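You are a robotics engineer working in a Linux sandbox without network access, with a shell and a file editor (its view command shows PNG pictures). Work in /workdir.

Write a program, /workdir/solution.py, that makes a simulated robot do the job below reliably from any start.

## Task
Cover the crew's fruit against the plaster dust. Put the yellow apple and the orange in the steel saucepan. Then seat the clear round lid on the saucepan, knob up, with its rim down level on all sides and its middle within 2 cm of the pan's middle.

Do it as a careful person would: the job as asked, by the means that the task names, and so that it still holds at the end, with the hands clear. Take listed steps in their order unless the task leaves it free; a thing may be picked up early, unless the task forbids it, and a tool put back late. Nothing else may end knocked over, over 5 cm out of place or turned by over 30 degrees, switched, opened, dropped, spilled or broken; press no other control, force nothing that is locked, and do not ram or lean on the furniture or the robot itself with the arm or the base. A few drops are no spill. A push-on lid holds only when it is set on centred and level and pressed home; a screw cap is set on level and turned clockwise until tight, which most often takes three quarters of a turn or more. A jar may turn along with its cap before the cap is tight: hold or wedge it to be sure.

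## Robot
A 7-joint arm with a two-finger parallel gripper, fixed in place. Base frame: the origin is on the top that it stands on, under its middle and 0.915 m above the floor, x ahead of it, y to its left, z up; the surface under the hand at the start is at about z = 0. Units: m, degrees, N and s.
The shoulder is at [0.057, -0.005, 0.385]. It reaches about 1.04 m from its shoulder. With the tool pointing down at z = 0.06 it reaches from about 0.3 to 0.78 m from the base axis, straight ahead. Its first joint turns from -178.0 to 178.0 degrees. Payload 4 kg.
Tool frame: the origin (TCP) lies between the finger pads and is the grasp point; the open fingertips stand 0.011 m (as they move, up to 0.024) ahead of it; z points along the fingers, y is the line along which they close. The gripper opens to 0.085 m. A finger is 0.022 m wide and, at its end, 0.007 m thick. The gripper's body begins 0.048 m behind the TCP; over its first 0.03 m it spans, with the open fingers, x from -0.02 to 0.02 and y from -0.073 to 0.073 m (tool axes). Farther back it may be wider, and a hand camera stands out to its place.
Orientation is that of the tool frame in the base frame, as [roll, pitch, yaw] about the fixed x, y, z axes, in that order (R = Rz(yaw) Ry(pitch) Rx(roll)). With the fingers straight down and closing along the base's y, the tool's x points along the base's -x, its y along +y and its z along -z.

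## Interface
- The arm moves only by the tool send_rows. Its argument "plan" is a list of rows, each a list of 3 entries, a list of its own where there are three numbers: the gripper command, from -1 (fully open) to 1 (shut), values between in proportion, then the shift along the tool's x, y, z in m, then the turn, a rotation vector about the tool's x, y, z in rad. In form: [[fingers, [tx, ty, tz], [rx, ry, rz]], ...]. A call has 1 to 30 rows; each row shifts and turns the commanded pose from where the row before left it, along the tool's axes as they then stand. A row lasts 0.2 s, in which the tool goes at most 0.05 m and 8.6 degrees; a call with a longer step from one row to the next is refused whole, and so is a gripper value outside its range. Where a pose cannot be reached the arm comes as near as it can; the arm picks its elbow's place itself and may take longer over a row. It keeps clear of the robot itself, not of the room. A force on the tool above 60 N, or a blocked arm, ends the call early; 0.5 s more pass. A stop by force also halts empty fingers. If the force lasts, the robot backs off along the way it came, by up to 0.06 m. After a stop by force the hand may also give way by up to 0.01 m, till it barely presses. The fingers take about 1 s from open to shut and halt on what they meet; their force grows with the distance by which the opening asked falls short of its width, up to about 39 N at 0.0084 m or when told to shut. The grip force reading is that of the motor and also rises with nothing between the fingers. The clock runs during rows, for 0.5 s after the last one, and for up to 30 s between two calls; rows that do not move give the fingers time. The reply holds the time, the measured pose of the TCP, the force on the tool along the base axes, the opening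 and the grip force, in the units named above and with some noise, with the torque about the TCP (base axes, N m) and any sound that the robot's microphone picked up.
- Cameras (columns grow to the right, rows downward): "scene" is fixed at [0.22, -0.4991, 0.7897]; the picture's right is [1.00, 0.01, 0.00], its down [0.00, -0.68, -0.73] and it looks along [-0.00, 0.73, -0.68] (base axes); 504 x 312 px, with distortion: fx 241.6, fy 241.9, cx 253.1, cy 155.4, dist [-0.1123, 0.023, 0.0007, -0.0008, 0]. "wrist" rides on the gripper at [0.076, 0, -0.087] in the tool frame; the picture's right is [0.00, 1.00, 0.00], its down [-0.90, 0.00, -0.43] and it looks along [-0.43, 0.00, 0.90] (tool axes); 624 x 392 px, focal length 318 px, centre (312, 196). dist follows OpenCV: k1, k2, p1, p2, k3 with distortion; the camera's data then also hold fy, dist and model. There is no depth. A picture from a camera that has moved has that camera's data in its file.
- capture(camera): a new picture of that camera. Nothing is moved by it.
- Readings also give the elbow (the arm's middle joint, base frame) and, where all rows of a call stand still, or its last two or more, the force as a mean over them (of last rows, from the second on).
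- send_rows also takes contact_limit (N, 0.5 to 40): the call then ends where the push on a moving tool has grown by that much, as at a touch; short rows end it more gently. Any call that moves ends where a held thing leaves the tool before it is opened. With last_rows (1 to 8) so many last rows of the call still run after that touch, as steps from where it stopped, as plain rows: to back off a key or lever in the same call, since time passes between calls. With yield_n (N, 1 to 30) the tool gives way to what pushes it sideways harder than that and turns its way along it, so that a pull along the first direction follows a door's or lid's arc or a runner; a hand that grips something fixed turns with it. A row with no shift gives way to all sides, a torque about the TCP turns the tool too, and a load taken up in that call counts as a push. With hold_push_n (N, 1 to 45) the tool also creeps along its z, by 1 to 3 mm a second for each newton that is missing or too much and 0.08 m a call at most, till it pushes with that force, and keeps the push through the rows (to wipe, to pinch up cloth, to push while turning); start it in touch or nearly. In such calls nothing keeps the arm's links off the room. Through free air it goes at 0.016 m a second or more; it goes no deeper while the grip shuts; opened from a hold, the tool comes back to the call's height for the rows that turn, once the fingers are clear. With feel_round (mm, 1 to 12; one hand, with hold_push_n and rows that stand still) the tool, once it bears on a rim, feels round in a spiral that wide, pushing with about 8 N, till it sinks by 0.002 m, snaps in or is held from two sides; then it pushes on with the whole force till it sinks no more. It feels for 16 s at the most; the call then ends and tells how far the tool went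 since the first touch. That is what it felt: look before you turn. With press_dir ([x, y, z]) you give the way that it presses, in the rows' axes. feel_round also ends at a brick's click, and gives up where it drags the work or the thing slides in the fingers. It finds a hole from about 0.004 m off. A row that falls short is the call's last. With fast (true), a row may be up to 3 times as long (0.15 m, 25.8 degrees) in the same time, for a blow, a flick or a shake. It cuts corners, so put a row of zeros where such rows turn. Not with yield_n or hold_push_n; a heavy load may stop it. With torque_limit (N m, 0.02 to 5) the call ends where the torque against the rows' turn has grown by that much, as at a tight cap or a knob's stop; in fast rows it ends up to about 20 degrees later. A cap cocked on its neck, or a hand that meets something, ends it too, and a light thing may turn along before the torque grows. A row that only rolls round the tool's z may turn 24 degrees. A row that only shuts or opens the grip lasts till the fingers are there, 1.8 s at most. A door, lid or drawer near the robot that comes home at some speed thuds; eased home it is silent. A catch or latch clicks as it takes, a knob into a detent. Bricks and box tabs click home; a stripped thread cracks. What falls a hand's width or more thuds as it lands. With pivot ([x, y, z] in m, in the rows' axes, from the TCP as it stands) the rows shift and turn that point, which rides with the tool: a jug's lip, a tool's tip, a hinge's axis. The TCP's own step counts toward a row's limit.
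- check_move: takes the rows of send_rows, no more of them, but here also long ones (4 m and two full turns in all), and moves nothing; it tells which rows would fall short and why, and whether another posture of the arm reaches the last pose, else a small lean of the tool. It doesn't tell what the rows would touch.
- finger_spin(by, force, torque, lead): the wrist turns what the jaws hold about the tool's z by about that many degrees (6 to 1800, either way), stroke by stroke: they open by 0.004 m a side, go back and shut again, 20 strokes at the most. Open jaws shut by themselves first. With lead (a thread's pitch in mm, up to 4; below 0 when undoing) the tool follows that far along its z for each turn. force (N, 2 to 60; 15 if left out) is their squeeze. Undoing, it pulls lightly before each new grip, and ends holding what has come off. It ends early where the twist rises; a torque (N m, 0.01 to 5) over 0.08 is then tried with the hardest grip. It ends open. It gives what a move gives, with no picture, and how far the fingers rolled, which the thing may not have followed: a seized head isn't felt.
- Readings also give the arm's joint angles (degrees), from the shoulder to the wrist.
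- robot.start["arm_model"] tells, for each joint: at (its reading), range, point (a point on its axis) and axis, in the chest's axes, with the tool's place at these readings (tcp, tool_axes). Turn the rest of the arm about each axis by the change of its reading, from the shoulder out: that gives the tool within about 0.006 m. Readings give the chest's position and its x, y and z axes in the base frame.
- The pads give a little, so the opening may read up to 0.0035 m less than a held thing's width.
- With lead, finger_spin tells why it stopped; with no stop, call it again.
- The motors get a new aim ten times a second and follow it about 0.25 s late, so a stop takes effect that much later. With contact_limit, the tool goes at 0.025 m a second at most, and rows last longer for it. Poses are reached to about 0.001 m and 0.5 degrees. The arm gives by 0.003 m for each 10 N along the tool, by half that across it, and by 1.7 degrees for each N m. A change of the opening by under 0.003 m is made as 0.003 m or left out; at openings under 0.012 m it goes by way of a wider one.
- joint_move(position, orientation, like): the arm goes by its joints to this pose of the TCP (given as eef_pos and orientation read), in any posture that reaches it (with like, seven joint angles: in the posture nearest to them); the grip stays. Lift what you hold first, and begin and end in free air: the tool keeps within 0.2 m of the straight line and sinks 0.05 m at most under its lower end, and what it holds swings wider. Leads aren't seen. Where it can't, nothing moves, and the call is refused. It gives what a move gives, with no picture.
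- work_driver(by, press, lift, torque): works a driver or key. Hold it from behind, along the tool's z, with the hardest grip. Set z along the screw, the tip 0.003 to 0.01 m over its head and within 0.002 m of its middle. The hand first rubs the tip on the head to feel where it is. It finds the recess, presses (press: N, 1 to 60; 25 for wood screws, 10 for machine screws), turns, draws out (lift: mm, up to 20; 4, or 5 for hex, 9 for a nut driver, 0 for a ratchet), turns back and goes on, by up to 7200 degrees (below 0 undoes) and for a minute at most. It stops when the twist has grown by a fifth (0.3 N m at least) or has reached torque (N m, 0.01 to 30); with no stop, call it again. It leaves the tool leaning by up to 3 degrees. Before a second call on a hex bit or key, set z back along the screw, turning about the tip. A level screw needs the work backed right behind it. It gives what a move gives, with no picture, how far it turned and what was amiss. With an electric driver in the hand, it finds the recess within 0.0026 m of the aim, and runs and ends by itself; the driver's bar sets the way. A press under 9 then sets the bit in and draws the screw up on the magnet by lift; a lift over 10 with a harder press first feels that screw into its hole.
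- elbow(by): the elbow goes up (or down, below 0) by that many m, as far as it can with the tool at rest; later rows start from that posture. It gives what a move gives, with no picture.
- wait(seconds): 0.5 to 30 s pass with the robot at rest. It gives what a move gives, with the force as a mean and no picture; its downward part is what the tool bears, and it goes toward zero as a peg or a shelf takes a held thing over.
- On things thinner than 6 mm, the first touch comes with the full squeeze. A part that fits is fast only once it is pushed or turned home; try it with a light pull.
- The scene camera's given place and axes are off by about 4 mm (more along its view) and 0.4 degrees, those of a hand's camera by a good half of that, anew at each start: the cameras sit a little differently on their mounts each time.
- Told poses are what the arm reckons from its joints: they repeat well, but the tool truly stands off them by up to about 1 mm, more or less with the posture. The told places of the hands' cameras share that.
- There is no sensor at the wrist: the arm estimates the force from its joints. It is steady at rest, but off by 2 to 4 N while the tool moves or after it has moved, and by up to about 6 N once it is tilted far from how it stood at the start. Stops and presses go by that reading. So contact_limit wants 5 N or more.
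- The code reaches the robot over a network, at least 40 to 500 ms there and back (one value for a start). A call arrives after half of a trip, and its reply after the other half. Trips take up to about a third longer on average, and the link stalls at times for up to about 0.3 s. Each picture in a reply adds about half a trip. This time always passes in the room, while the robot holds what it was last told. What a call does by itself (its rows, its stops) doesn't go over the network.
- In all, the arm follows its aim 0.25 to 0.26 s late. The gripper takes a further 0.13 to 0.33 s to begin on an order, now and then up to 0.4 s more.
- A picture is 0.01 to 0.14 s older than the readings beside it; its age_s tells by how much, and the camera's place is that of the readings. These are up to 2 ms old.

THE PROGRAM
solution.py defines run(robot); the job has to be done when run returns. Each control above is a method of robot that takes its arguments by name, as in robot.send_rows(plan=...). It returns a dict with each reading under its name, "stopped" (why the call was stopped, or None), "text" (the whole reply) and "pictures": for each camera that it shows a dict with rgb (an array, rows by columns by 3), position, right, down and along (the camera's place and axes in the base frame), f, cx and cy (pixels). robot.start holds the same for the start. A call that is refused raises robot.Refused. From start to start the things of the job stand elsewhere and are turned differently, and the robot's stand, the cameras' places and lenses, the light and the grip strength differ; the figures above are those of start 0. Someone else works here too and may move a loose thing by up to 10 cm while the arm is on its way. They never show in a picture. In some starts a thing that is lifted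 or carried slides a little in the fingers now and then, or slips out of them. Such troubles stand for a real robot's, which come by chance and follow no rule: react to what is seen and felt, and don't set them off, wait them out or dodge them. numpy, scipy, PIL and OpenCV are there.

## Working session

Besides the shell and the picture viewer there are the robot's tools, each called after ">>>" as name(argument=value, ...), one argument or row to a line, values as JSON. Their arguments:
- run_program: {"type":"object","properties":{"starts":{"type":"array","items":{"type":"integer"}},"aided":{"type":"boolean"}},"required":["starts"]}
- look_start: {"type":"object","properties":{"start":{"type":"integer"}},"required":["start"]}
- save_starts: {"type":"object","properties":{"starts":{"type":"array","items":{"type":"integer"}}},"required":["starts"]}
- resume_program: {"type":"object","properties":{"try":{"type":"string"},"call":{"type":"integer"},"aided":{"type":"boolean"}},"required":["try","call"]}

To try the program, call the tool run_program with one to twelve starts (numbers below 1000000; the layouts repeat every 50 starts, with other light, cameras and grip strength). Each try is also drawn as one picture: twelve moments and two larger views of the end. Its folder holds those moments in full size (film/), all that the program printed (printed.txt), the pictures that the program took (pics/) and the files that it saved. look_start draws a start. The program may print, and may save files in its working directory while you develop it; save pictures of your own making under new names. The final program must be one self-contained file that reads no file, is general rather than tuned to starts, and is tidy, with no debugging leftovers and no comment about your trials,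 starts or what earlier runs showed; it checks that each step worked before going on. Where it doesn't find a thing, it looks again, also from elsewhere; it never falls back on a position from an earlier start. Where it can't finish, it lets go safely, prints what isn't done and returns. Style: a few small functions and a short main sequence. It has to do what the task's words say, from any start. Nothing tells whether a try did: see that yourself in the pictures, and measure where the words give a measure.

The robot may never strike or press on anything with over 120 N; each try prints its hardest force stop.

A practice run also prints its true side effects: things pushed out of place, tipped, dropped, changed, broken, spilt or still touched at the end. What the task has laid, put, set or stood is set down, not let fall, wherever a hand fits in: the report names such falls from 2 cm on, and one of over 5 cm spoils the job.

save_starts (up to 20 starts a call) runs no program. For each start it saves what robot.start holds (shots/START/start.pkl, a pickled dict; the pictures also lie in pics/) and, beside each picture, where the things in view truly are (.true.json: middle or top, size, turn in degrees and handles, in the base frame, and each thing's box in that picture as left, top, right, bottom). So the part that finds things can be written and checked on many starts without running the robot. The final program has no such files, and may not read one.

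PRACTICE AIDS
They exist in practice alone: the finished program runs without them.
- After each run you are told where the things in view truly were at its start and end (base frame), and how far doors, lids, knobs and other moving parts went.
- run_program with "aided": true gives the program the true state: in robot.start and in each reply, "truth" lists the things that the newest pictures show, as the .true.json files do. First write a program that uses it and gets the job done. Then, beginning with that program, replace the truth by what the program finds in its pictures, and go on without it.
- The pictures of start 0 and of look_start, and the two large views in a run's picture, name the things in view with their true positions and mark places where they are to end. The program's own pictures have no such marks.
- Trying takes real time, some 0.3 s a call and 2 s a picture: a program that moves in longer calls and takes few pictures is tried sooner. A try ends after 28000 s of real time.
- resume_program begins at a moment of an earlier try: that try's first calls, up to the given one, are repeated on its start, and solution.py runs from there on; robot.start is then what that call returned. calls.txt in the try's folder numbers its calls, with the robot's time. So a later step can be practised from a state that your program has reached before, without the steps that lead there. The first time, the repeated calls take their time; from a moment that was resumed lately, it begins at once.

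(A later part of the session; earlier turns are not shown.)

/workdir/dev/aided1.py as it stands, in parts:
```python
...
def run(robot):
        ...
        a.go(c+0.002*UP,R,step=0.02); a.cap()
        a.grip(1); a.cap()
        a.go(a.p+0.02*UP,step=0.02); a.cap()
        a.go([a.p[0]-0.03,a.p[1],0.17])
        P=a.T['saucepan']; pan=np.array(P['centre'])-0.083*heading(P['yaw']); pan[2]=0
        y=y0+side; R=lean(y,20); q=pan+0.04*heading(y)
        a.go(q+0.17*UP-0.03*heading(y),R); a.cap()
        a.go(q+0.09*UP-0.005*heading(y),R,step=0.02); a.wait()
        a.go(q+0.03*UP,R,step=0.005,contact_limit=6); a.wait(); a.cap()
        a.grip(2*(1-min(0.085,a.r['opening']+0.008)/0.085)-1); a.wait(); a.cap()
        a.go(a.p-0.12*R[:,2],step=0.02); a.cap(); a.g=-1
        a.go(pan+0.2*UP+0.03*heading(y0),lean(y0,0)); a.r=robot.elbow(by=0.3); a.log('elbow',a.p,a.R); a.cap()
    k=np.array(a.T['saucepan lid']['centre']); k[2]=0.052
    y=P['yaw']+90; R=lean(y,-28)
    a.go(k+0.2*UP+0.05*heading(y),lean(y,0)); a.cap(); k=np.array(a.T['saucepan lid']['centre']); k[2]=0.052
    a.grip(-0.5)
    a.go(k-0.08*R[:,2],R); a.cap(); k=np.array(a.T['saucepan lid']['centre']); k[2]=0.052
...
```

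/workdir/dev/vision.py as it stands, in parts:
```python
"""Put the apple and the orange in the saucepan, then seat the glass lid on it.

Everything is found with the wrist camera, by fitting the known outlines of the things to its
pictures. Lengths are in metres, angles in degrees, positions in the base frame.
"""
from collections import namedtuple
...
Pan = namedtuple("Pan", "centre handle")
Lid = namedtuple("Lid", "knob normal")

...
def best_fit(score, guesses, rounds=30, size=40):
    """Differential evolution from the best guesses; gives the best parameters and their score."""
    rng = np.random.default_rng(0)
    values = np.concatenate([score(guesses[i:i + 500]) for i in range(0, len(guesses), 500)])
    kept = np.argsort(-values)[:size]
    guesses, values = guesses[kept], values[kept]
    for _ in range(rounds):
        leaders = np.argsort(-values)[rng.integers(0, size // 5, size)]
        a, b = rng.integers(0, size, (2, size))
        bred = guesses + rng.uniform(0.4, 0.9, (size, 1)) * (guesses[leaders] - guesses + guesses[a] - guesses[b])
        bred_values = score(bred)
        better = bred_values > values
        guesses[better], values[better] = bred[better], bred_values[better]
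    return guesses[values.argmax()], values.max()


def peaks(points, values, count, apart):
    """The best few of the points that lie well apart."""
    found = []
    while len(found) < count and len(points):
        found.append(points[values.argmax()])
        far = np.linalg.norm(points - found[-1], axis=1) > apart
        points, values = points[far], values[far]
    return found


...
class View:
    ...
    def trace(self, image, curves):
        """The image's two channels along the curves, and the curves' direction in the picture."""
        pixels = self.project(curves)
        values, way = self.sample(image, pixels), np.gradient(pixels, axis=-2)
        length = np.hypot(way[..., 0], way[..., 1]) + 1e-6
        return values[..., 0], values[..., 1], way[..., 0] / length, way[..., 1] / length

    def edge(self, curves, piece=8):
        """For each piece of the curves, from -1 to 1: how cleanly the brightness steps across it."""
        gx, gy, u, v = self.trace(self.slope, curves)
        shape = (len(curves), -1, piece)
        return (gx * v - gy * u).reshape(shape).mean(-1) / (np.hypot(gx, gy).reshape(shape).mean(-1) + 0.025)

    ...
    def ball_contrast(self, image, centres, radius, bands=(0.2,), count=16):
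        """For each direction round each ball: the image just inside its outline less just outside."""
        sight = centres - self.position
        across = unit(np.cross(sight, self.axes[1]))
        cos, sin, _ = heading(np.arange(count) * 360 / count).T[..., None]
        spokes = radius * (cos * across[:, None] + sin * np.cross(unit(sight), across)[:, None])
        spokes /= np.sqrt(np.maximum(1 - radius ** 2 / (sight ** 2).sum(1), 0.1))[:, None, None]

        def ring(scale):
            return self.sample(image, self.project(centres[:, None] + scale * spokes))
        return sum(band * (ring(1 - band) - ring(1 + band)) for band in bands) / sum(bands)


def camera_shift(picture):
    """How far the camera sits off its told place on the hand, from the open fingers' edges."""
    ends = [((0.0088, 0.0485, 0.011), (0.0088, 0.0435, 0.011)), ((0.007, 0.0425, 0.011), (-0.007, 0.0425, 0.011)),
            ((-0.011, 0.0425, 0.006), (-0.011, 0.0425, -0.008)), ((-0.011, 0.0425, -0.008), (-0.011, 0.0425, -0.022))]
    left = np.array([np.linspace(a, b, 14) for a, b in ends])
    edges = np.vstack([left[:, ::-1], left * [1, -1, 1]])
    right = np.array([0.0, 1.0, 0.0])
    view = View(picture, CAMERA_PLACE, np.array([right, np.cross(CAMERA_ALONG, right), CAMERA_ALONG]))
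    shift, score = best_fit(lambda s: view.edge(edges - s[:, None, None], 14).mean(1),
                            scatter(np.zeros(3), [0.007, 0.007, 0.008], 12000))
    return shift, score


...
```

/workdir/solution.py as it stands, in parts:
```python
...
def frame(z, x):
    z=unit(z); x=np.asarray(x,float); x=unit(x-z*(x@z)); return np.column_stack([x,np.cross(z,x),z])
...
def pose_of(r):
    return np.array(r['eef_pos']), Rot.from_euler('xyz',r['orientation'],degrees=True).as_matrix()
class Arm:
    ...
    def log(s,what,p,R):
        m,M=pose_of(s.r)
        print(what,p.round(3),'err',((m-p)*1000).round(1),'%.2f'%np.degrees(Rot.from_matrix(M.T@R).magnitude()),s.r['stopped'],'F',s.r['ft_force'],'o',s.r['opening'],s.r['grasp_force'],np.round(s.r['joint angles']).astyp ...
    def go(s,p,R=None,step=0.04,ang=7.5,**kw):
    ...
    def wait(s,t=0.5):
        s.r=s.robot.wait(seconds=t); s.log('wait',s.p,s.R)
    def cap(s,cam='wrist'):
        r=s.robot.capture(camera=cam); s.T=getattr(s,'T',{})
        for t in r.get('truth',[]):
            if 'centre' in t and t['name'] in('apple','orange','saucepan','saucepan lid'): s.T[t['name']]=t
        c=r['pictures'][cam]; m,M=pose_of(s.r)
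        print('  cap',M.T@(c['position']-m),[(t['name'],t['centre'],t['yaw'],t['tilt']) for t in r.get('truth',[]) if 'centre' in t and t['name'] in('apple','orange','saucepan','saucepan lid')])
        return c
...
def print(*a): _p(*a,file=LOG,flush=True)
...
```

```bash
cd /workdir
cat > dev/main.py <<'E'
"""Put the apple and the orange in the saucepan, then seat the glass lid on it.

Everything is found with the wrist camera, by fitting the things' known outlines to its pictures.
Lengths are in metres, angles in degrees, positions in the base frame.
"""
from collections import namedtuple

import cv2
import numpy as np
from scipy.spatial.transform import Rotation

UP = np.array([0.0, 0.0, 1.0])

# The robot.
SHOULDER = np.array([0.06, 0.0, 0.385])
WRIST_BACK, WRIST_NEAREST, WRIST_FARTHEST = 0.31, 0.25, 0.712
FULL_OPENING = 0.0851
CAMERA_PLACE = np.array([0.0753, 0.0, -0.086])
CAMERA_ALONG = np.array([-0.4305, 0.0, 0.9026])
TRAVEL_HEIGHT = 0.30
TOUCH_FORCE = 6

# The things. A ring is a circular edge: (radius, height above the thing's foot).
FRUIT_RADIUS, FRUIT_HEIGHT = 0.0365, 0.035
PAN_RINGS = [(0.0875, 0.094), (0.0833, 0.087), (0.0815, 0.0065)]
PAN_RADIUS, PAN_FLOOR, PAN_RIM = 0.085, 0.005, 0.094
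HANDLE_LENGTH, HANDLE_RADIUS, HANDLE_HEIGHT = 0.255, 0.011, 0.088
LID_RINGS = [(0.078, 0.0115), (0.081, 0.0145), (0.089, 0.0105)]
KNOB_RING, KNOB_TOP = (0.0203, 0.0545), (0.013, 0.056)
LID_RADIUS, KNOB_RADIUS, KNOB_HEIGHT = 0.09, 0.0205, 0.053
SEATED_KNOB_HEIGHT = 0.139

# How they are handled.
FRUIT_TILT, FRUIT_OFFSET, FRUIT_CARRY_HEIGHT = 30, 0.039, 0.16
FRUIT_GRIP_WIDTHS, FRUIT_GRIP_FORCE = (0.067, 0.0635, 0.06), 7
KNOB_OPENING, KNOB_AHEAD, LID_CARRY_HEIGHT = 0.064, 0.005, 0.175

Pan = namedtuple("Pan", "centre along")
Lid = namedtuple("Lid", "knob normal")


class Unfinished(Exception):
    """The job can't be carried on."""


# ------------------------------------------------------------------ geometry

def length(v):
    return np.linalg.norm(v, axis=-1)


def unit(v):
    return v / length(v)[..., None]


def flat(v):
    return v * [1, 1, 0]


def heading(yaw):
    yaw = np.radians(yaw)
    return np.stack([np.cos(yaw), np.sin(yaw), 0 * yaw], -1)


def bearing(v):
    return np.degrees(np.arctan2(v[1], v[0]))


def lean(yaw, tilt):
    """Tool axes with the camera on the side `yaw`; a positive tilt points the fingers that way."""
    side, tilt = heading(yaw), np.radians(tilt)
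    x, z = side * np.cos(tilt) + UP * np.sin(tilt), side * np.sin(tilt) - UP * np.cos(tilt)
    return np.column_stack([x, np.cross(z, x), z])


def levelling(lid):
    """The turn that makes the lid level."""
    return Rotation.from_rotvec(np.cross(lid.normal, UP)).as_matrix()


def circles(rings, count):
    around = heading(np.arange(count) * 360 / count)
    return np.array([radius * around + height * UP for radius, height in rings])


def on_handle(pan, points):
    """The points on the middle line of the pan's handle that are nearest to the given ones."""
    reach = np.clip((points - pan.centre) @ pan.along, PAN_RADIUS, HANDLE_LENGTH)
    return pan.centre + reach[..., None] * pan.along + HANDLE_HEIGHT * UP


def in_pan(pan, point):
    return length(flat(point - pan.centre)) < PAN_RADIUS


# ------------------------------------------------------------------ fitting outlines to pictures

def scatter(middle, spans, count):
    """The middle and random points in a box round it; spans are half widths, or half edges."""
    spans = np.diag(spans) if np.ndim(spans) == 1 else spans
    steps = np.random.default_rng(0).uniform(-1, 1, (count, len(spans)))
    return np.vstack([middle, middle + steps @ spans])


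def best_fit(score, guesses, rounds=30, size=40):
    """Differential evolution from the best guesses; gives the best parameters and their score."""
    rng = np.random.default_rng(0)
    values = np.concatenate([score(guesses[i:i + 500]) for i in range(0, len(guesses), 500)])
    kept = np.argsort(-values)[:size]
    guesses, values = guesses[kept], values[kept]
    for _ in range(rounds):
        leaders = np.argsort(-values)[rng.integers(0, size // 5, size)]
        a, b = rng.integers(0, size, (2, size))
        bred = guesses + rng.uniform(0.4, 0.9, (size, 1)) * (guesses[leaders] - guesses + guesses[a] - guesses[b])
        bred_values = score(bred)
        better = bred_values > values
        guesses[better], values[better] = bred[better], bred_values[better]
    return guesses[values.argmax()], values.max()


def peaks(points, values, count, apart):
    """The best few of the points that lie well apart."""
    found = []
    while len(found) < count and len(points):
        found.append(points[values.argmax()])
        far = length(points - found[-1]) > apart
        points, values = points[far], values[far]
    return found


def best_of(fits, least):
    """The thing of the best (thing, score) pair, if that scores well enough."""
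    thing, score = max(fits, key=lambda fit: fit[1], default=(None, 0))
    return thing if score >= least else None


class View:
    """A picture with the camera's pose; it scores how well outlines in space match the picture."""

    def __init__(self, picture, position, axes):
        self.position, self.axes = position, axes
        self.focal, self.middle = picture["f"], np.array([picture["cx"], picture["cy"]]) - 0.5
        rgb = cv2.GaussianBlur(picture["rgb"].astype(np.float32) / 255, (0, 0), 0.7)
        grey = cv2.GaussianBlur(np.sqrt(picture["rgb"].astype(np.float32).mean(2) / 255), (0, 0), 0.7)
        gy, gx = np.gradient(grey)
        grain = np.dstack([gy * gy - gx * gx, -2 * gx * gy]) / (gx * gx + gy * gy + 4e-4)[..., None]
        hue, saturation, value = cv2.split(cv2.cvtColor(rgb, cv2.COLOR_RGB2HSV))
        self.slope = np.dstack([gx, gy])
        self.grain = cv2.GaussianBlur(grain, (0, 0), 2.0)
        self.dark = 1 - cv2.GaussianBlur(grey, (0, 0), 1.3) / float(np.percentile(grey, 75))
        self.fruity = np.clip((saturation - 0.25) / 0.4, 0, 1) * ((hue > 18) & (hue < 70) & (value > 0.1))

    def project(self, points):
        local = (points - self.position).astype(np.float32) @ self.axes.T.astype(np.float32)
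        return np.float32(self.middle) + np.float32(self.focal) * local[..., :2] / np.maximum(local[..., 2:], 1e-3)

    def ground(self, height):
        """Where the rays of a grid of pixels meet the level plane at this height."""
        rows, columns = np.mgrid[:self.dark.shape[0]:4, :self.dark.shape[1]:4].reshape(2, -1)
        rays = np.c_[(np.c_[columns, rows] - self.middle) / self.focal, np.ones(len(rows))] @ self.axes
        rays = rays[unit(rays)[:, 2] < -0.4]
        return self.position + rays * (height - self.position[2]) / rays[:, 2:]

    @staticmethod
    def sample(image, pixels):
        values = cv2.remap(image, pixels.reshape(len(pixels), -1, 2), None, cv2.INTER_LINEAR)
        return values.reshape(pixels.shape[:-1] + image.shape[2:])

    def trace(self, image, curves):
        """The image's two channels along the curves, and the curves' direction in the picture."""
        pixels = self.project(curves)
        values, way = self.sample(image, pixels), np.gradient(pixels, axis=-2)
        size = np.hypot(way[..., 0], way[..., 1]) + 1e-6
        return values[..., 0], values[..., 1], way[..., 0] / size, way[..., 1] / size

    def edge(self, curves, piece=8):
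        """For each piece of the curves, from -1 to 1: how cleanly the brightness steps across it."""
        gx, gy, u, v = self.trace(self.slope, curves)
        shape = (len(curves), -1, piece)
        return (gx * v - gy * u).reshape(shape).mean(-1) / (np.hypot(gx, gy).reshape(shape).mean(-1) + 0.025)

    def sharp_match(self, curves):
        """How well the curves lie on edges."""
        return (self.edge(curves) ** 2).mean(1)

    def rough_match(self, curves):
        """How well the curves run with the edges near them."""
        a, b, u, v = self.trace(self.grain, curves)
        return (a * (u * u - v * v) + b * 2 * u * v).reshape(len(curves), -1).mean(1)

    def ball_contrast(self, image, centres, radius, bands, count=16):
        """For each direction round each ball: the image just inside its outline less just outside."""
        sight = centres - self.position
        across = unit(np.cross(sight, self.axes[1]))
        cos, sin, _ = heading(np.arange(count) * 360 / count).T[..., None]
        spokes = radius * (cos * across[:, None] + sin * np.cross(unit(sight), across)[:, None])
        spokes /= np.sqrt(np.maximum(1 - (radius / length(sight)) ** 2, 0.1))[:, None, None]

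        def ring(scale):
            return self.sample(image, self.project(centres[:, None] + scale * spokes))
        return sum(band * (ring(1 - band) - ring(1 + band)) for band in bands) / sum(bands)


# ------------------------------------------------------------------ finding things in a view

def camera_shift(picture):
    """How far the camera sits off its told place on the hand, from the open fingers' edges."""
    ends = [((0.0088, 0.0485, 0.011), (0.0088, 0.0435, 0.011)),
            ((0.007, 0.0425, 0.011), (-0.007, 0.0425, 0.011)),
            ((-0.011, 0.0425, 0.006), (-0.011, 0.0425, -0.008)),
            ((-0.011, 0.0425, -0.008), (-0.011, 0.0425, -0.022))]
    finger = np.array([np.linspace(a, b, 14) for a, b in ends])
    edges = np.vstack([finger[:, ::-1], finger * [1, -1, 1]])
    right = np.array([0.0, 1.0, 0.0])
    view = View(picture, CAMERA_PLACE, np.array([right, np.cross(CAMERA_ALONG, right), CAMERA_ALONG]))
    shift, score = best_fit(lambda shifts: view.edge(edges - shifts[:, None, None], 14).mean(1),
                            scatter(np.zeros(3), [0.007, 0.007, 0.008], 12000))
    return shift if score > 0.55 else np.zeros(3)


def see_fruit(view, height=FRUIT_HEIGHT):
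    """The middles of the round, yellow or orange things of a fruit's size."""
    def roundness(centres):
        return np.clip(view.ball_contrast(view.fruity, centres, FRUIT_RADIUS, [0.15]) / 0.3, -1, 1).mean(1)

    def fit(centres):
        return view.ball_contrast(view.fruity, centres, FRUIT_RADIUS, [0.03, 0.08, 0.13, 0.18], 32).mean(1)

    spots = view.ground(height)
    fits = [best_fit(fit, scatter(spot, [0.008, 0.008, 0], 100), 12) for spot in peaks(spots, roundness(spots), 4, 0.055)]
    return [centre for centre, score in fits if score > 0.42]


def fit_pan(view, near):
    """The pan's middle near a point, and how well its rim matches there."""
    rings = circles(PAN_RINGS, 192)
    centre, _ = best_fit(lambda centres: view.sharp_match(rings + centres[:, None, None]),
                         scatter(flat(near), [0.012, 0.012, 0], 400), 20)
    return centre, view.sharp_match((rings[:2] + centre)[None])[0]


def see_pan_centre(view, near=None):
    spots = view.ground(PAN_RIM - 0.002)
    rim = circles([(PAN_RADIUS + 0.0015, 0)], 48)
    starts = peaks(spots, view.rough_match(rim + spots[:, None, None]), 4, 0.02) + ([] if near is None else [near])
    return best_of([fit_pan(view, start) for start in starts], 0.15)


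def see_pan(view):
    """The pan with the way its handle points."""
    centre = see_pan_centre(view)
    if centre is None:
        return None
    ways = heading(np.arange(0, 360, 0.5))[:, None, None]
    strips = np.linspace(0.11, 0.24, 48)[:, None] * ways + np.linspace(-0.01, 0.01, 7)[:, None, None] * np.cross(UP, ways)
    match = view.rough_match(centre + HANDLE_HEIGHT * UP + strips)
    return Pan(centre, ways[match.argmax(), 0, 0]) if match.max() > 0.18 else None


def lid_match(view, poses, rings):
    """Scores lid poses, given as (the knob's x, y, z, the normal's slope along x and along y)."""
    normal = unit(np.c_[poses[:, 3:], np.ones(len(poses))])
    first = unit(np.cross([0.0, 1.0, 0.0], normal))
    axes = np.stack([first, np.cross(normal, first), normal], 1)

    def placed(points):
        return poses[:, None, None, :3] + (points - KNOB_HEIGHT * UP) @ axes[:, None]
    black = view.sample(view.dark, view.project(placed(circles([KNOB_TOP], 16)))).mean((1, 2))
    possible = (normal[:, 2] > 0.8) & (poses[:, 2] > KNOB_HEIGHT - 0.008)
    return view.sharp_match(placed(circles(rings, 160))) * np.clip(black / 0.12, 0, 1) * possible


def fit_lid(view, guesses, rings, polish=True):
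    def score(poses):
        return lid_match(view, poses, rings)
    pose, value = best_fit(score, guesses)
    if polish:
        pose, value = best_fit(score, scatter(pose, [0.003, 0.003, 0.003, 0.03, 0.03], 800), 45)
    return Lid(pose[:3], unit(np.r_[pose[3:], 1])), value


def follow_lid(view, lid):
    """The lid's pose, if it is still near the given one."""
    pose = np.r_[lid.knob, lid.normal[:2] / lid.normal[2]]
    guesses = np.vstack([scatter(pose, [0.002, 0.002, 0.025, 0, 0], 500),
                         scatter(pose, [0.01, 0.01, 0.016, 0, 0], 1500),
                         scatter(pose, [0.01, 0.01, 0.016, 0.12, 0.12], 1500)])
    return best_of([fit_lid(view, guesses, LID_RINGS)], 0.14)


def see_lid(view):
    """The lid anywhere in a view from above: lying on the counter, or else raised and askew."""
    spots = view.ground(0.09)
    blackness = np.sort(view.ball_contrast(view.dark, spots, KNOB_RADIUS, [0.3]))[:, :8].mean(1)
    rings, lying, askew = LID_RINGS + [KNOB_RING], [], []
    for spot in peaks(spots, blackness, 3, 0.03):
        climb = (spot - view.position) / (spot - view.position)[2]
        low, high = (np.r_[spot + (height - spot[2]) * climb, 0, 0] for height in (KNOB_HEIGHT, 0.105))
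        lying.append(scatter(low, [0.015, 0.015, 0, 0, 0], 500))
        askew.append(scatter(high, np.vstack([np.diag([0.005, 0.005, 0, 0.5, 0.5]), np.r_[0.055 * climb, 0, 0]]), 4000))
    return (best_of([fit_lid(view, guesses, rings, polish=False) for guesses in lying], 0.25)
            or best_of([fit_lid(view, guesses, rings) for guesses in askew], 0.22))


# ------------------------------------------------------------------ the arm

class Hand:
    """The arm and gripper, with the newest readings."""

    def __init__(self, robot):
        self.robot, self.fingers = robot, -1.0
        self.camera = CAMERA_PLACE + camera_shift(robot.start["pictures"]["wrist"])
        self.read(robot.start)

    def read(self, reply):
        self.position = np.array(reply["eef_pos"])
        self.axes = Rotation.from_euler("xyz", reply["orientation"], degrees=True).as_matrix()
        self.opening, self.squeeze = reply["opening"], reply["grasp_force"]
        return not reply.get("stopped")

    def go(self, position, axes=None, step=0.04, gently=False):
        """Moves in a straight line, if gently only as far as a touch; tells whether it got there."""
        turn = Rotation.from_matrix(self.axes.T @ (self.axes if axes is None else axes)).as_rotvec()
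        shift = self.axes.T @ (position - self.position)
        count = int(max(length(shift) / (0.005 if gently else step), np.degrees(length(turn)) / 7.5)) + 1
        rows = [[self.fingers, Rotation.from_rotvec(-turn * i / count).apply(shift / count).tolist(), (turn / count).tolist()]
                for i in range(count)]
        limit = {"contact_limit": TOUCH_FORCE} if gently else {}
        for first in range(0, count, 30):
            if not self.read(self.robot.send_rows(plan=rows[first:first + 30], **limit)):
                return False
        return length(position - self.position) < 0.008

    def open_to(self, width):
        self.fingers = 1 - 2 * min(width, FULL_OPENING) / FULL_OPENING
        self.robot.send_rows(plan=[[self.fingers, [0, 0, 0], [0, 0, 0]]])
        self.read(self.robot.wait(seconds=0.5))

    def holds(self):
        return self.squeeze > 4 and self.opening > 0.025

    def look(self):
        self.read(self.robot.wait(seconds=0.5))
        picture = self.robot.capture(camera="wrist")["pictures"]["wrist"]
        axes = np.array([picture["right"], picture["down"], picture["along"]])
        return View(picture, self.position + self.axes @ self.camera, axes)

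    def withdraw(self, width=0.0):
        """Opens to at least that width and backs away along the fingers."""
        self.open_to(max(width, self.opening + 0.009))
        self.go(self.position - 0.11 * self.axes[:, 2], step=0.02)
        self.open_to(FULL_OPENING)

    def look_from(self, position, yaw, tilt):
        """Takes the empty hand to a high pose, elbow up, and looks; None if it is out of reach."""
        if self.position[2] < TRAVEL_HEIGHT - 0.01:
            self.go(flat(self.position) + TRAVEL_HEIGHT * UP)
        way = bearing(position - SHOULDER)
        posture = [way, 20, 0, 90, 0, 40, (yaw - way + 180) % 360 - 180]
        orientation = Rotation.from_matrix(lean(yaw, tilt)).as_euler("xyz", degrees=True)
        try:
            self.read(self.robot.joint_move(position=position.tolist(), orientation=orientation.tolist(), like=posture))
        except self.robot.Refused:
            return None
        return self.look()


def reachable(position, axes):
    return WRIST_NEAREST < length(position - WRIST_BACK * axes[:, 2] - SHOULDER) < WRIST_FARTHEST


def clearance(position, axes, opening, pan, fruit):
    """The least distance of the hand from the counter, the pan, its handle and the given fruit."""
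    half = opening / 2
    slabs = [(z, 0.011, half, half + 0.007 + 0.35 * max(0, -z - 0.005)) for z in np.arange(0.012, -0.048, -0.006)]
    slabs += [(-0.048, 0.02, 0, half + 0.03), (-0.078, 0.02, 0, half + 0.03), (-0.1, 0.04, 0, 0.06), (-0.14, 0.04, 0, 0.045)]
    points = [(x, side * y, z) for z, deep, inner, outer in slabs
              for x in (-deep, 0, deep) for y in np.linspace(inner, outer, 4) for side in (-1, 1)]
    points += [(0.076 + x, y, -0.087 + z) for x in (-0.02, 0.025) for y in (-0.025, 0.025) for z in (-0.02, 0.01)]
    points = position + np.array(points) @ axes.T
    wall = np.hypot(length(flat(points - pan.centre)) - PAN_RADIUS, np.maximum(points[:, 2] - PAN_RIM, 0)) - 0.002
    handle = length(points - on_handle(pan, points)) - HANDLE_RADIUS
    return np.min([points[:, 2], wall, handle] + [length(points - centre) - FRUIT_RADIUS for centre in fruit])


def choose(poses, opening, pan, fruit=()):
    """The first pose within reach that leaves the hand room, or else the one with the most room."""
    rooms = [(pose, min(clearance(*pose, opening, pan, fruit), 0.003)) for pose in poses if reachable(*pose)]
    pose = best_of(rooms, -0.003)
    if pose is None:
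        raise Unfinished("there is no room for the hand within its reach")
    return pose


def search(hand, see, what, way, first=(), far=False):
    """Looks from the first poses, then over the counter to both sides of `way`, till `see` finds it."""
    stations = [(0.5, 0.40, 25), (0.66, 0.36, 42)][::-1 if far else 1]
    poses = [(flat(SHOULDER) + (reach - SHOULDER[0]) * heading(way + aside) + height * UP, way + aside, tilt)
             for aside in (0, 20, -20, 50, -50, 80, -80) for reach, height, tilt in stations]
    for pose in list(first) + poses:
        view = hand.look_from(*pose)
        found = view and see(view)
        if found:
            return found
    raise Unfinished(f"{what} is nowhere to be seen")


def over(point, yaw):
    """The pose from which the camera looks straight down on a point."""
    return flat(point) - 0.03 * heading(yaw) + TRAVEL_HEIGHT * UP, yaw, 25


def survey_pan(hand, near):
    """The pan and the fruit in it, seen from straight above."""
    def see(view):
        pan = see_pan(view)
        return pan and (pan, view)
    for _ in range(3):
        way = bearing(near - SHOULDER)
        side = 90 if hand.axes[:, 0] @ heading(way + 90) > -0.5 else -90
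        pan, view = search(hand, see, "the saucepan", way, [over(near, way + side)])
        if length(flat(view.position - pan.centre)) < 0.03:
            return pan, [centre for centre in see_fruit(view, FRUIT_HEIGHT + PAN_FLOOR) if in_pan(pan, centre)]
        near = pan.centre
    raise Unfinished("the saucepan can't be seen from above")


# ------------------------------------------------------------------ the fruit

def loose_fruit(hand, pan):
    """The fruit outside the pan, the nearest first."""
    def see(view):
        return sorted((centre for centre in see_fruit(view) if not in_pan(pan, centre)), key=length)
    return search(hand, see, "a fruit", bearing(pan.centre - SHOULDER), far=True)


def take_fruit(hand, pan, centre, others):
    """Closes in on a fruit, looking again on the way, and grips it lightly; tells whether it holds."""
    way = bearing(centre - (pan.centre if in_pan(pan, centre) else SHOULDER))
    poses = [(centre, lean(way + aside, tilt)) for aside in sorted(range(-120, 121, 15), key=abs)
             for tilt in [*range(FRUIT_TILT, 66, 2), 20, 10]]
    _, axes = choose(poses, FULL_OPENING, pan, others)
    if in_pan(pan, centre) or hand.axes[:, 0] @ axes[:, 0] < 0.5:
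        hand.look_from(flat(centre - 0.12 * axes[:, 2]) + TRAVEL_HEIGHT * UP, bearing(axes[:, 0]), 20)
    for gap, slack in ((0.13, 0.02), (0.06, 0.008), (0, 0.008)):
        arrived = hand.go(centre - gap * axes[:, 2], axes, gently=gap == 0)
        seen = [near for near in see_fruit(hand.look(), centre[2]) if length(near - centre) < slack]
        if not (arrived and seen):
            hand.withdraw()
            return False
        centre = seen[0]
    for width in FRUIT_GRIP_WIDTHS:
        hand.open_to(width)
        if hand.squeeze >= FRUIT_GRIP_FORCE:
            return True
    hand.withdraw(FULL_OPENING)
    return False


def fruit_pose(pan, inside):
    """Where a fruit is set down: at the wall, across from the other, the hand leaning in from the middle."""
    way = bearing(pan.centre - inside[0]) if inside else bearing(pan.centre - SHOULDER) + 90
    floor = pan.centre + (PAN_FLOOR + FRUIT_HEIGHT) * UP
    poses = [(floor + FRUIT_OFFSET * heading(way + aside), lean(way + aside, tilt))
             for aside in (0, 10, -10, 20, -20) for tilt in (FRUIT_TILT, 25, 20)]
    return choose(poses, 2 * FRUIT_RADIUS + 0.006, pan, inside)


def place_fruit(hand, pan, inside):
    """Carries the held fruit over the pan and sets it down on its floor; tells whether it did."""
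    spot, axes = fruit_pose(pan, inside)
    hand.go(flat(hand.position) + FRUIT_CARRY_HEIGHT * UP, step=0.03)
    for _ in range(4):
        if not (hand.holds() and hand.go(flat(spot) + FRUIT_CARRY_HEIGHT * UP, axes)):
            return False
        centre = see_pan_centre(hand.look(), pan.centre)
        if centre is None:
            return False
        moved, pan = centre - pan.centre, pan._replace(centre=centre)
        spot = spot + moved
        if length(moved) < 0.004:
            hand.go(spot - 0.008 * UP, axes, gently=True)
            if hand.holds() and hand.position[2] < spot[2] + 0.017:
                hand.withdraw()
                return True
            hand.go(flat(hand.position) + FRUIT_CARRY_HEIGHT * UP, step=0.02)
    return False


def put_back(hand, position, axes):
    """Sets down whatever is still held, at a pose where it was free, and backs away."""
    if hand.holds():
        hand.go(flat(position) + max(hand.position[2], position[2]) * UP, axes)
        hand.go(position - 0.01 * UP, gently=True)
    hand.withdraw(KNOB_OPENING)


def fill_pan(hand, pan):
    """Brings both fruit into the pan, and gives the pan as last seen."""
    for _ in range(9):
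        pan, inside = survey_pan(hand, pan.centre)
        if len(inside) >= 2:
            return pan
        if inside and length(fruit_pose(pan, inside)[0] - inside[0]) < 2 * FRUIT_RADIUS - 0.003:
            fruit, inside = inside, []
        else:
            fruit = loose_fruit(hand, pan)
        if take_fruit(hand, pan, fruit[0], fruit[1:]):
            taken = hand.position, hand.axes
            if not place_fruit(hand, pan, inside):
                put_back(hand, *taken)
    raise Unfinished("the fruit could not be brought into the saucepan")


# ------------------------------------------------------------------ the lid

def seated(lid, pan):
    return (abs(lid.knob[2] - SEATED_KNOB_HEIGHT) < 0.002 and length(flat(lid.normal)) < np.radians(1.6)
            and length(flat(lid.knob - pan.centre)) < 0.01)


def find_lid(hand, pan, near):
    """The lid, looked for first from either side of where it should be."""
    way = bearing(near - SHOULDER)
    first = [(flat(near) + 0.02 * heading(way + side) + TRAVEL_HEIGHT * UP, way + side, 5) for side in (90, -90)]
    return search(hand, see_lid, "the lid", bearing(pan.centre - SHOULDER), first)


def take_lid(hand, pan, lid):
    """Grips the knob, leaning away from the pan's handle; gives the lid as last seen, or None."""
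    way = bearing(lid.knob - SHOULDER)
    yaws = [way + side * aside for aside in (90, 105, 75, 120, 135) for side in (1, -1)]
    tipped = [levelling(lid).T @ lean(yaw, -tilt) for tilt in (28, 34, 40, 46) for yaw in yaws]
    _, axes = choose([(lid.knob - KNOB_AHEAD * axes[:, 2], axes) for axes in tipped], KNOB_OPENING, pan)
    if hand.axes[:, 1] @ axes[:, 1] < 0.5:
        hand.look_from(flat(lid.knob - 0.12 * axes[:, 2]) + TRAVEL_HEIGHT * UP, bearing(axes[:, 0]), 0)
    hand.open_to(KNOB_OPENING)
    for gap, slack in ((0.12, 0.02), (0.06, 0.008), (KNOB_AHEAD, 0.006)):
        arrived = hand.go(lid.knob - gap * axes[:, 2], axes, gently=gap == KNOB_AHEAD)
        seen = follow_lid(hand.look(), lid)
        if not (arrived and seen and length(seen.knob - lid.knob) < slack):
            hand.withdraw()
            return None
        lid = seen
        if seated(lid, pan):
            return lid
    hand.open_to(0)
    if not hand.holds():
        hand.withdraw(KNOB_OPENING)
        return None
    return lid


def move_lid(hand, lid, knob, level=True, **how):
    """Moves the held lid's knob to a point and looks; gives the lid (None if lost) and the view."""
    turn = levelling(lid) if level and length(flat(lid.normal)) > np.radians(1) else np.eye(3)
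    local = [hand.axes.T @ (lid.knob - hand.position), hand.axes.T @ lid.normal]
    hand.go(knob - turn @ (lid.knob - hand.position), turn @ hand.axes, **how)
    view = hand.look()
    expected = Lid(hand.position + hand.axes @ local[0], hand.axes @ local[1])
    return hand.holds() and (follow_lid(view, expected) or expected), view


def way_out(pan, lid, side):
    """The knob's way from under the pan's handle, if the lid lies there, up to carrying height."""
    handle = on_handle(pan, lid.knob)
    aside = flat(lid.knob - handle)
    if length(aside) > LID_RADIUS + 0.018 or (handle - lid.knob) @ lid.normal < -0.03:
        return [flat(lid.knob) + max(LID_CARRY_HEIGHT, lid.knob[2] + 0.02) * UP]
    away = unit(aside + 0.01 * side)
    clear = flat(handle) + (LID_RADIUS + 0.02) * away
    return [lid.knob + 0.005 * UP, clear + (lid.knob[2] + 0.03) * UP, clear + LID_CARRY_HEIGHT * UP]


def lift_lid(hand, pan, lid):
    """Lifts the gripped lid clear; gives it, or None if it slipped out or slid and was set down."""
    way = way_out(pan, lid, unit(flat(hand.axes[:, 0])))
    rest = flat(way[-1]) + lid.knob[2] * UP
    for knob in way:
        lid, _ = move_lid(hand, lid, knob, level=knob is way[-1], step=0.02)
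        if not lid or (knob is not way[0] and (lid.knob - hand.position) @ hand.axes[:, 2] > KNOB_AHEAD + 0.008):
            put_back(hand, rest + (hand.position - lid.knob if lid else 0), hand.axes)
            return None
    return lid


def seat_lid(hand, pan, lid):
    """Centres the held lid over the pan, lowers it and lets go; gives the pan and the lid as left."""
    home = hand.position - (lid.knob[2] - KNOB_HEIGHT) * UP, hand.axes
    heights = [LID_CARRY_HEIGHT, SEATED_KNOB_HEIGHT + 0.018]
    for _ in range(6):
        lid, view = move_lid(hand, lid, pan.centre + heights[0] * UP, step=0.03)
        centre = see_pan_centre(view, pan.centre) if lid else None
        if centre is None and len(heights) == 2:
            break
        if not lid:
            break
        if centre is not None and length(centre - pan.centre) > 0.006:
            pan, heights = pan._replace(centre=centre), [LID_CARRY_HEIGHT, SEATED_KNOB_HEIGHT + 0.018]
            continue
        if len(heights) == 2:
            pan, heights = pan._replace(centre=centre), heights[1:]
        elif length(flat(lid.knob - pan.centre)) < 0.003:
            for _ in range(2):
                lid, _ = move_lid(hand, lid, pan.centre + (SEATED_KNOB_HEIGHT - 0.005) * UP, gently=True)
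                if not lid or lid.knob[2] < SEATED_KNOB_HEIGHT + 0.002:
                    break
            if lid and lid.knob[2] < SEATED_KNOB_HEIGHT + 0.012:
                hand.open_to(KNOB_OPENING)
                lid = follow_lid(hand.look(), lid)
                hand.withdraw()
                return pan, lid
            if not lid:
                break
    put_back(hand, *home)
    return pan, None


def cover_pan(hand, pan):
    near = pan.centre + HANDLE_LENGTH * pan.along
    for _ in range(7):
        lid = take_lid(hand, pan, find_lid(hand, pan, near))
        if lid and hand.holds():
            lid = lift_lid(hand, pan, lid)
            if lid:
                pan, lid = seat_lid(hand, pan, lid)
        if lid and seated(lid, pan):
            return
        near = hand.position + 0.11 * hand.axes[:, 2]
        pan, _ = survey_pan(hand, pan.centre)
    raise Unfinished("the lid could not be seated")


def run(robot):
    hand = Hand(robot)
    left = "the fruit are not both in the saucepan and the lid is not on it"
    try:
        pan = search(hand, see_pan, "the saucepan", bearing(hand.position - SHOULDER))
        pan = fill_pan(hand, pan)
        left = "the lid is not seated on the saucepan"
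        cover_pan(hand, pan)
        print("Done: the apple and the orange are in the saucepan and the lid is seated.")
    except (Unfinished, robot.Refused) as reason:
        print(f"Not done: {left} ({reason}).")
    hand.go(flat(hand.position) + max(hand.position[2], TRAVEL_HEIGHT) * UP)
E
cat > dev/tail.py <<'E'


# ---- DEV ONLY
import pickle as _pk, sys as _sys, time as _time, traceback as _tb
np.set_printoptions(precision=4, suppress=True, linewidth=250)
_LOG = open('log.txt', 'w'); _N = [0]; _T = {}
def _log(*a): print(*a, file=_LOG, flush=True)
def _who(): return '>'.join(f.name for f in _tb.extract_stack()[:-2] if f.name[0] not in '_<' and f.name not in ('run','fill_pan','cover_pan','call'))[-44:]
class _Proxy:
    def __init__(s, r): s.r = r; s.start = r.start; s.Refused = r.Refused; s.last = r.start; s.n = 0
    def __getattr__(s, name):
        def call(**kw):
            try: r = getattr(s.r, name)(**kw)
            except s.Refused as e: _log('REFUSED', name, e); raise
            s.n += 1
            for t in r.get('truth') or []:
                if t['name'] in ('apple', 'orange', 'saucepan', 'saucepan lid'): _T[t['name'] + ('' if 'centre' in t else '_top')] = t
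            if name == 'capture':
                _N[0] += 1
                _pk.dump(dict(c=r['pictures']['wrist'], r={k: v for k, v in s.last.items() if k != 'pictures'}, truth=r.get('truth') or [], cam=_H[0].camera), open('cap%02d.pkl' % _N[0], 'wb'))
                _log('  cap', _N[0], *['%s%s%s' % (t['name'][-3:], str(t.get('centre', t.get('top'))).replace(' ', ''), t.get('tilt') or '') for t in r.get('truth') or [] if t['name'] in ('apple', 'orange', 'saucepan lid') or (t['name'] == 'saucepan' and 'top' in t)])
            else:
                s.last = r; snd = [l for l in r['text'].split('\n') if 'sound' in l or 'hear' in l or 'short' in l]
                if name != 'wait' or snd or abs(r['grasp_force']) > 4:
                    _log(s.n, _who().split('>',0)[0], name[:4], r['eef_pos'], 'F', r['ft_force'], 'o', r['opening'], r['grasp_force'], np.round(r['joint angles']).astype(int), 't', r['t'], (r['stopped'] or '')[:70], *snd)
            return r
        return call
def _fmt(x):
    if isinstance(x, Lid): return 'Lid c=%s tilt %.1f' % (x.knob - 0.024 * x.normal, np.degrees(np.arccos(min(1, x.normal[2]))))
    if isinstance(x, Pan): return 'Pan %s %.1f' % (x.centre, bearing(x.along))
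    if isinstance(x, (list, tuple)): return '(' + ', '.join(_fmt(y) for y in x) + ')'
    if isinstance(x, np.ndarray) and x.ndim == 2: return 'yaw %.0f tilt %.0f' % (bearing(x[:, 0]), np.degrees(np.arcsin(x[2, 0])))
    if isinstance(x, (float, np.floating)): return '%.3f' % x
    return str(x)
def _wrap(name):
    f = globals()[name]
    def _g(*a, **k):
        r = f(*a, **k); _log('    =', name, _fmt(r)); return r
    globals()[name] = _g
for _n in 'camera_shift see_fruit see_pan choose seated take_fruit place_fruit'.split(): _wrap(_n)
_bo = best_of
def best_of(fits, least):
    r = _bo(fits, least)
    if least > 0: _log('    =', _sys._getframe(1).f_code.co_name, _fmt(r), sorted([round(float(f[1]), 2) for f in fits])[::-1])
    return r
_H = []; _hi = Hand.__init__
def _init(s, robot): _H.append(s); _hi(s, robot)
Hand.__init__ = _init
_run = run
def run(robot):
    p = _Proxy(robot); t = _time.process_time(); _run(p); _log('END', p.last['t'], 'caps', _N[0], 'calls', p.n, 'cpu %.0f' % (_time.process_time() - t))
E
cat > dev/mk.sh <<'E'
cd /workdir; if [ "$1" = final ]; then cp dev/main.py solution.py; else cat dev/main.py dev/tail.py $1 > solution.py; fi; python3 -m py_compile solution.py && rm -rf __pycache__
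E
bash dev/mk.sh
```

```text
(no output)
```

>>> run_program(
  starts=[1,12],
  aided=true,
)

```text
start 1: the program ran to its end; ended at 342 s after 200 calls; force stops 0; side effects: none; picture: runs/010_start1/film.png
truly, at the start (base frame, m): apple middle [0.878, 0.1, 0.033], turned -165.0 degrees; saucepan top [0.4, 0.0, 0.005], turned 0.0 degrees; orange middle [0.847, -0.039, 0.036], turned -161.0 degrees; saucepan lid middle [0.64, 0.02, 0.029], turned 180.0 degrees; cordless driver chuck middle [0.496, -0.23, 0.19], turned to -0.0 degrees (shut 0.0, open 360.0); cordless driver direction switch middle [0.388, -0.23, 0.222], slid to 0.0 (shut 0.0, open 0.012); cordless driver trigger middle [0.43, -0.23, 0.142], slid to -0.0 (shut 0.0, open 0.007); cordless driver middle [0.409, -0.23, 0.131], turned -90.0 degrees; nine-volt battery middle [0.515, -0.26, 0.023], turned -90.0 degrees; nine-volt battery middle [0.515, -0.205, 0.023], turned -90.0 degrees; battery pack middle [0.414, -0.23, 0.023], turned -90.0 degrees; nine-volt battery middle [0.515, -0.15, 0.023], turned -90.0 degrees; cordless drill middle [0.23, -0.209, 0.131], turned 180.0 degrees; loose hinge screw middle [0.505, -0.375, 0.036], slid to 0.0002 (shut 0.0, open 0.014); battery tester button middle [0.6, -0.16, 0.027], slid to -0.0 (shut 0.0, open 0.003); battery tester middle [0.6, -0.2, 0.014], turned 180.0 degrees
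truly, at the end (base frame, m): apple middle [0.877, 0.103, 0.033], turned -160.0 degrees; orange middle [0.396, 0.038, 0.041], turned -73.0 degrees; saucepan lid middle [0.401, -0.001, 0.116], turned 180.0 degrees; saucepan middle [0.483, 0.0, 0.049], turned 0.0 degrees; cordless driver direction switch middle [0.388, -0.23, 0.222], slid to 0.0 (shut 0.0, open 0.012); cordless driver chuck middle [0.496, -0.23, 0.19], turned to -0.0 degrees (shut 0.0, open 360.0); cordless driver middle [0.409, -0.23, 0.131], turned -90.0 degrees; cordless driver trigger middle [0.43, -0.23, 0.142], slid to -0.0 (shut 0.0, open 0.007); cordless drill middle [0.23, -0.209, 0.131], turned 180.0 degrees; nine-volt battery middle [0.515, -0.15, 0.023], turned -90.0 degrees; nine-volt battery middle [0.515, -0.205, 0.023], turned -90.0 degrees; battery pack middle [0.414, -0.23, 0.023], turned -90.0 degrees; battery tester button middle [0.6, -0.16, 0.027], slid to -0.0 (shut 0.0, open 0.003); cordless drill chuck middle [0.23, -0.298, 0.19], turned to -0.0 degrees (shut 0.0, open 360.0); battery pack middle [0.23, -0.214, 0.023], turned 180.0 degrees; battery tester middle [0.6, -0.2, 0.014], turned 180.0 degrees
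truly, parts that move: cordless driver chuck turns from 0 (shut) to 360 (open) degrees: -0 at the start, -0 to -0 on the way, -0 at the end; cordless driver direction switch slides from 0 (shut) to 12 (open) mm: 0 at the start, 0 to 0 on the way, 0 at the end; cordless driver trigger slides from 0 (shut) to 7 (open) mm: -0 at the start, -0 to -0 on the way, -0 at the end; loose hinge screw slides from 0 (shut) to 14 (open) mm: 0.2 at the start, 0.2 to 0.2 on the way, 0.2 at the end; battery tester button slides from 0 (shut) to 3 (open) mm: -0 at the start, -0 to -0 on the way, -0 at the end; cordless drill chuck turns from 0 (shut) to 360 (open) degrees: -0 at the start, -0 to -0 on the way, -0 at the end; cordless drill trigger slides from 0 (shut) to 7 (open) mm: -0 at the start, -0 to -0 on the way, -0 at the end; monoxide alarm test button slides from 0 (shut) to 3 (open) mm: -0 at the start, -0 to -0 on the way, -0 at the end
Done: the apple and the orange are in the saucepan and the lid is seated.

start 12: the program ran to its end; ended at 343 s after 167 calls; force stops 0; side effects: none; picture: runs/010_start12/film.png
truly, at the start (base frame, m): apple middle [0.559, -0.586, 0.033], turned 19.0 degrees; saucepan top [0.283, -0.283, 0.005], turned -45.0 degrees; orange middle [0.655, -0.686, 0.036], turned -44.0 degrees; saucepan lid middle [0.467, -0.438, 0.029], turned 135.0 degrees; cordless driver direction switch middle [0.112, -0.437, 0.222], slid to 0.0 (shut 0.0, open 0.012); cordless driver chuck middle [0.188, -0.514, 0.19], turned to -0.0 degrees (shut 0.0, open 360.0); cordless driver middle [0.127, -0.452, 0.131], turned -135.0 degrees; cordless drill direction switch middle [0.03, -0.296, 0.222], slid to 0.0 (shut 0.0, open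 0.012); cordless drill middle [0.015, -0.31, 0.131], turned 135.0 degrees; cordless drill chuck middle [-0.048, -0.373, 0.19], turned to -0.0 degrees (shut 0.0, open 360.0); cordless drill trigger middle [0.0, -0.325, 0.142], slid to -0.0 (shut 0.0, open 0.007); nine-volt battery middle [0.258, -0.47, 0.023], turned -135.0 degrees; battery pack middle [0.13, -0.455, 0.023], turned -135.0 degrees; nine-volt battery middle [0.219, -0.509, 0.023], turned -135.0 degrees; saucepan middle [0.342, -0.342, 0.049], turned -45.0 degrees; nine-volt battery middle [0.18, -0.548, 0.023], turned -135.0 degrees
truly, at the end (base frame, m): apple middle [0.313, -0.257, 0.038], turned 106.0 degrees; orange middle [0.256, -0.3, 0.041], turned -131.0 degrees; saucepan lid middle [0.282, -0.284, 0.116], turned 135.0 degrees; saucepan middle [0.342, -0.342, 0.049], turned -45.0 degrees; cordless driver direction switch middle [0.112, -0.437, 0.222], slid to 0.0 (shut 0.0, open 0.012); cordless drill direction switch middle [0.03, -0.296, 0.222], slid to 0.0 (shut 0.0, open 0.012); cordless driver chuck middle [0.188, -0.514, 0.19], turned to -0.0 degrees (shut 0.0, open 360.0); cordless driver middle [0.127, -0.452, 0.131], turned -135.0 degrees; cordless driver trigger middle [0.141, -0.467, 0.142], slid to -0.0 (shut 0.0, open 0.007); cordless drill middle [0.015, -0.31, 0.131], turned 135.0 degrees; nine-volt battery middle [0.258, -0.47, 0.023], turned -135.0 degrees; cordless drill trigger middle [0.0, -0.325, 0.142], slid to -0.0 (shut 0.0, open 0.007); nine-volt battery middle [0.219, -0.509, 0.023], turned -135.0 degrees; battery pack middle [0.13, -0.455, 0.023], turned -135.0 degrees; battery tester button middle [0.311, -0.537, 0.027], slid to -0.0 (shut 0.0, open 0.003); cordless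 drill chuck middle [-0.048, -0.373, 0.19], turned to -0.0 degrees (shut 0.0, open 360.0)
truly, parts that move: cordless driver direction switch slides from 0 (shut) to 12 (open) mm: 0 at the start, 0 to 0 on the way, 0 at the end; cordless driver chuck turns from 0 (shut) to 360 (open) degrees: -0 at the start, -0 to -0 on the way, -0 at the end; cordless drill direction switch slides from 0 (shut) to 12 (open) mm: 0 at the start, 0 to 0 on the way, 0 at the end; cordless drill chuck turns from 0 (shut) to 360 (open) degrees: -0 at the start, -0 to -0 on the way, -0 at the end; cordless drill trigger slides from 0 (shut) to 7 (open) mm: -0 at the start, -0 to -0 on the way, -0 at the end; battery tester button slides from 0 (shut) to 3 (open) mm: -0 at the start, -0 to -0 on the way, -0 at the end; monoxide alarm test button slides from 0 (shut) to 3 (open) mm: -0 at the start, -0 to -0 on the way, -0 at the end; smoke alarm test button slides from 0 (shut) to 3 (open) mm: -0 at the start, -0 to -0 on the way, -0 at the end
Done: the apple and the orange are in the saucepan and the lid is seated.
```

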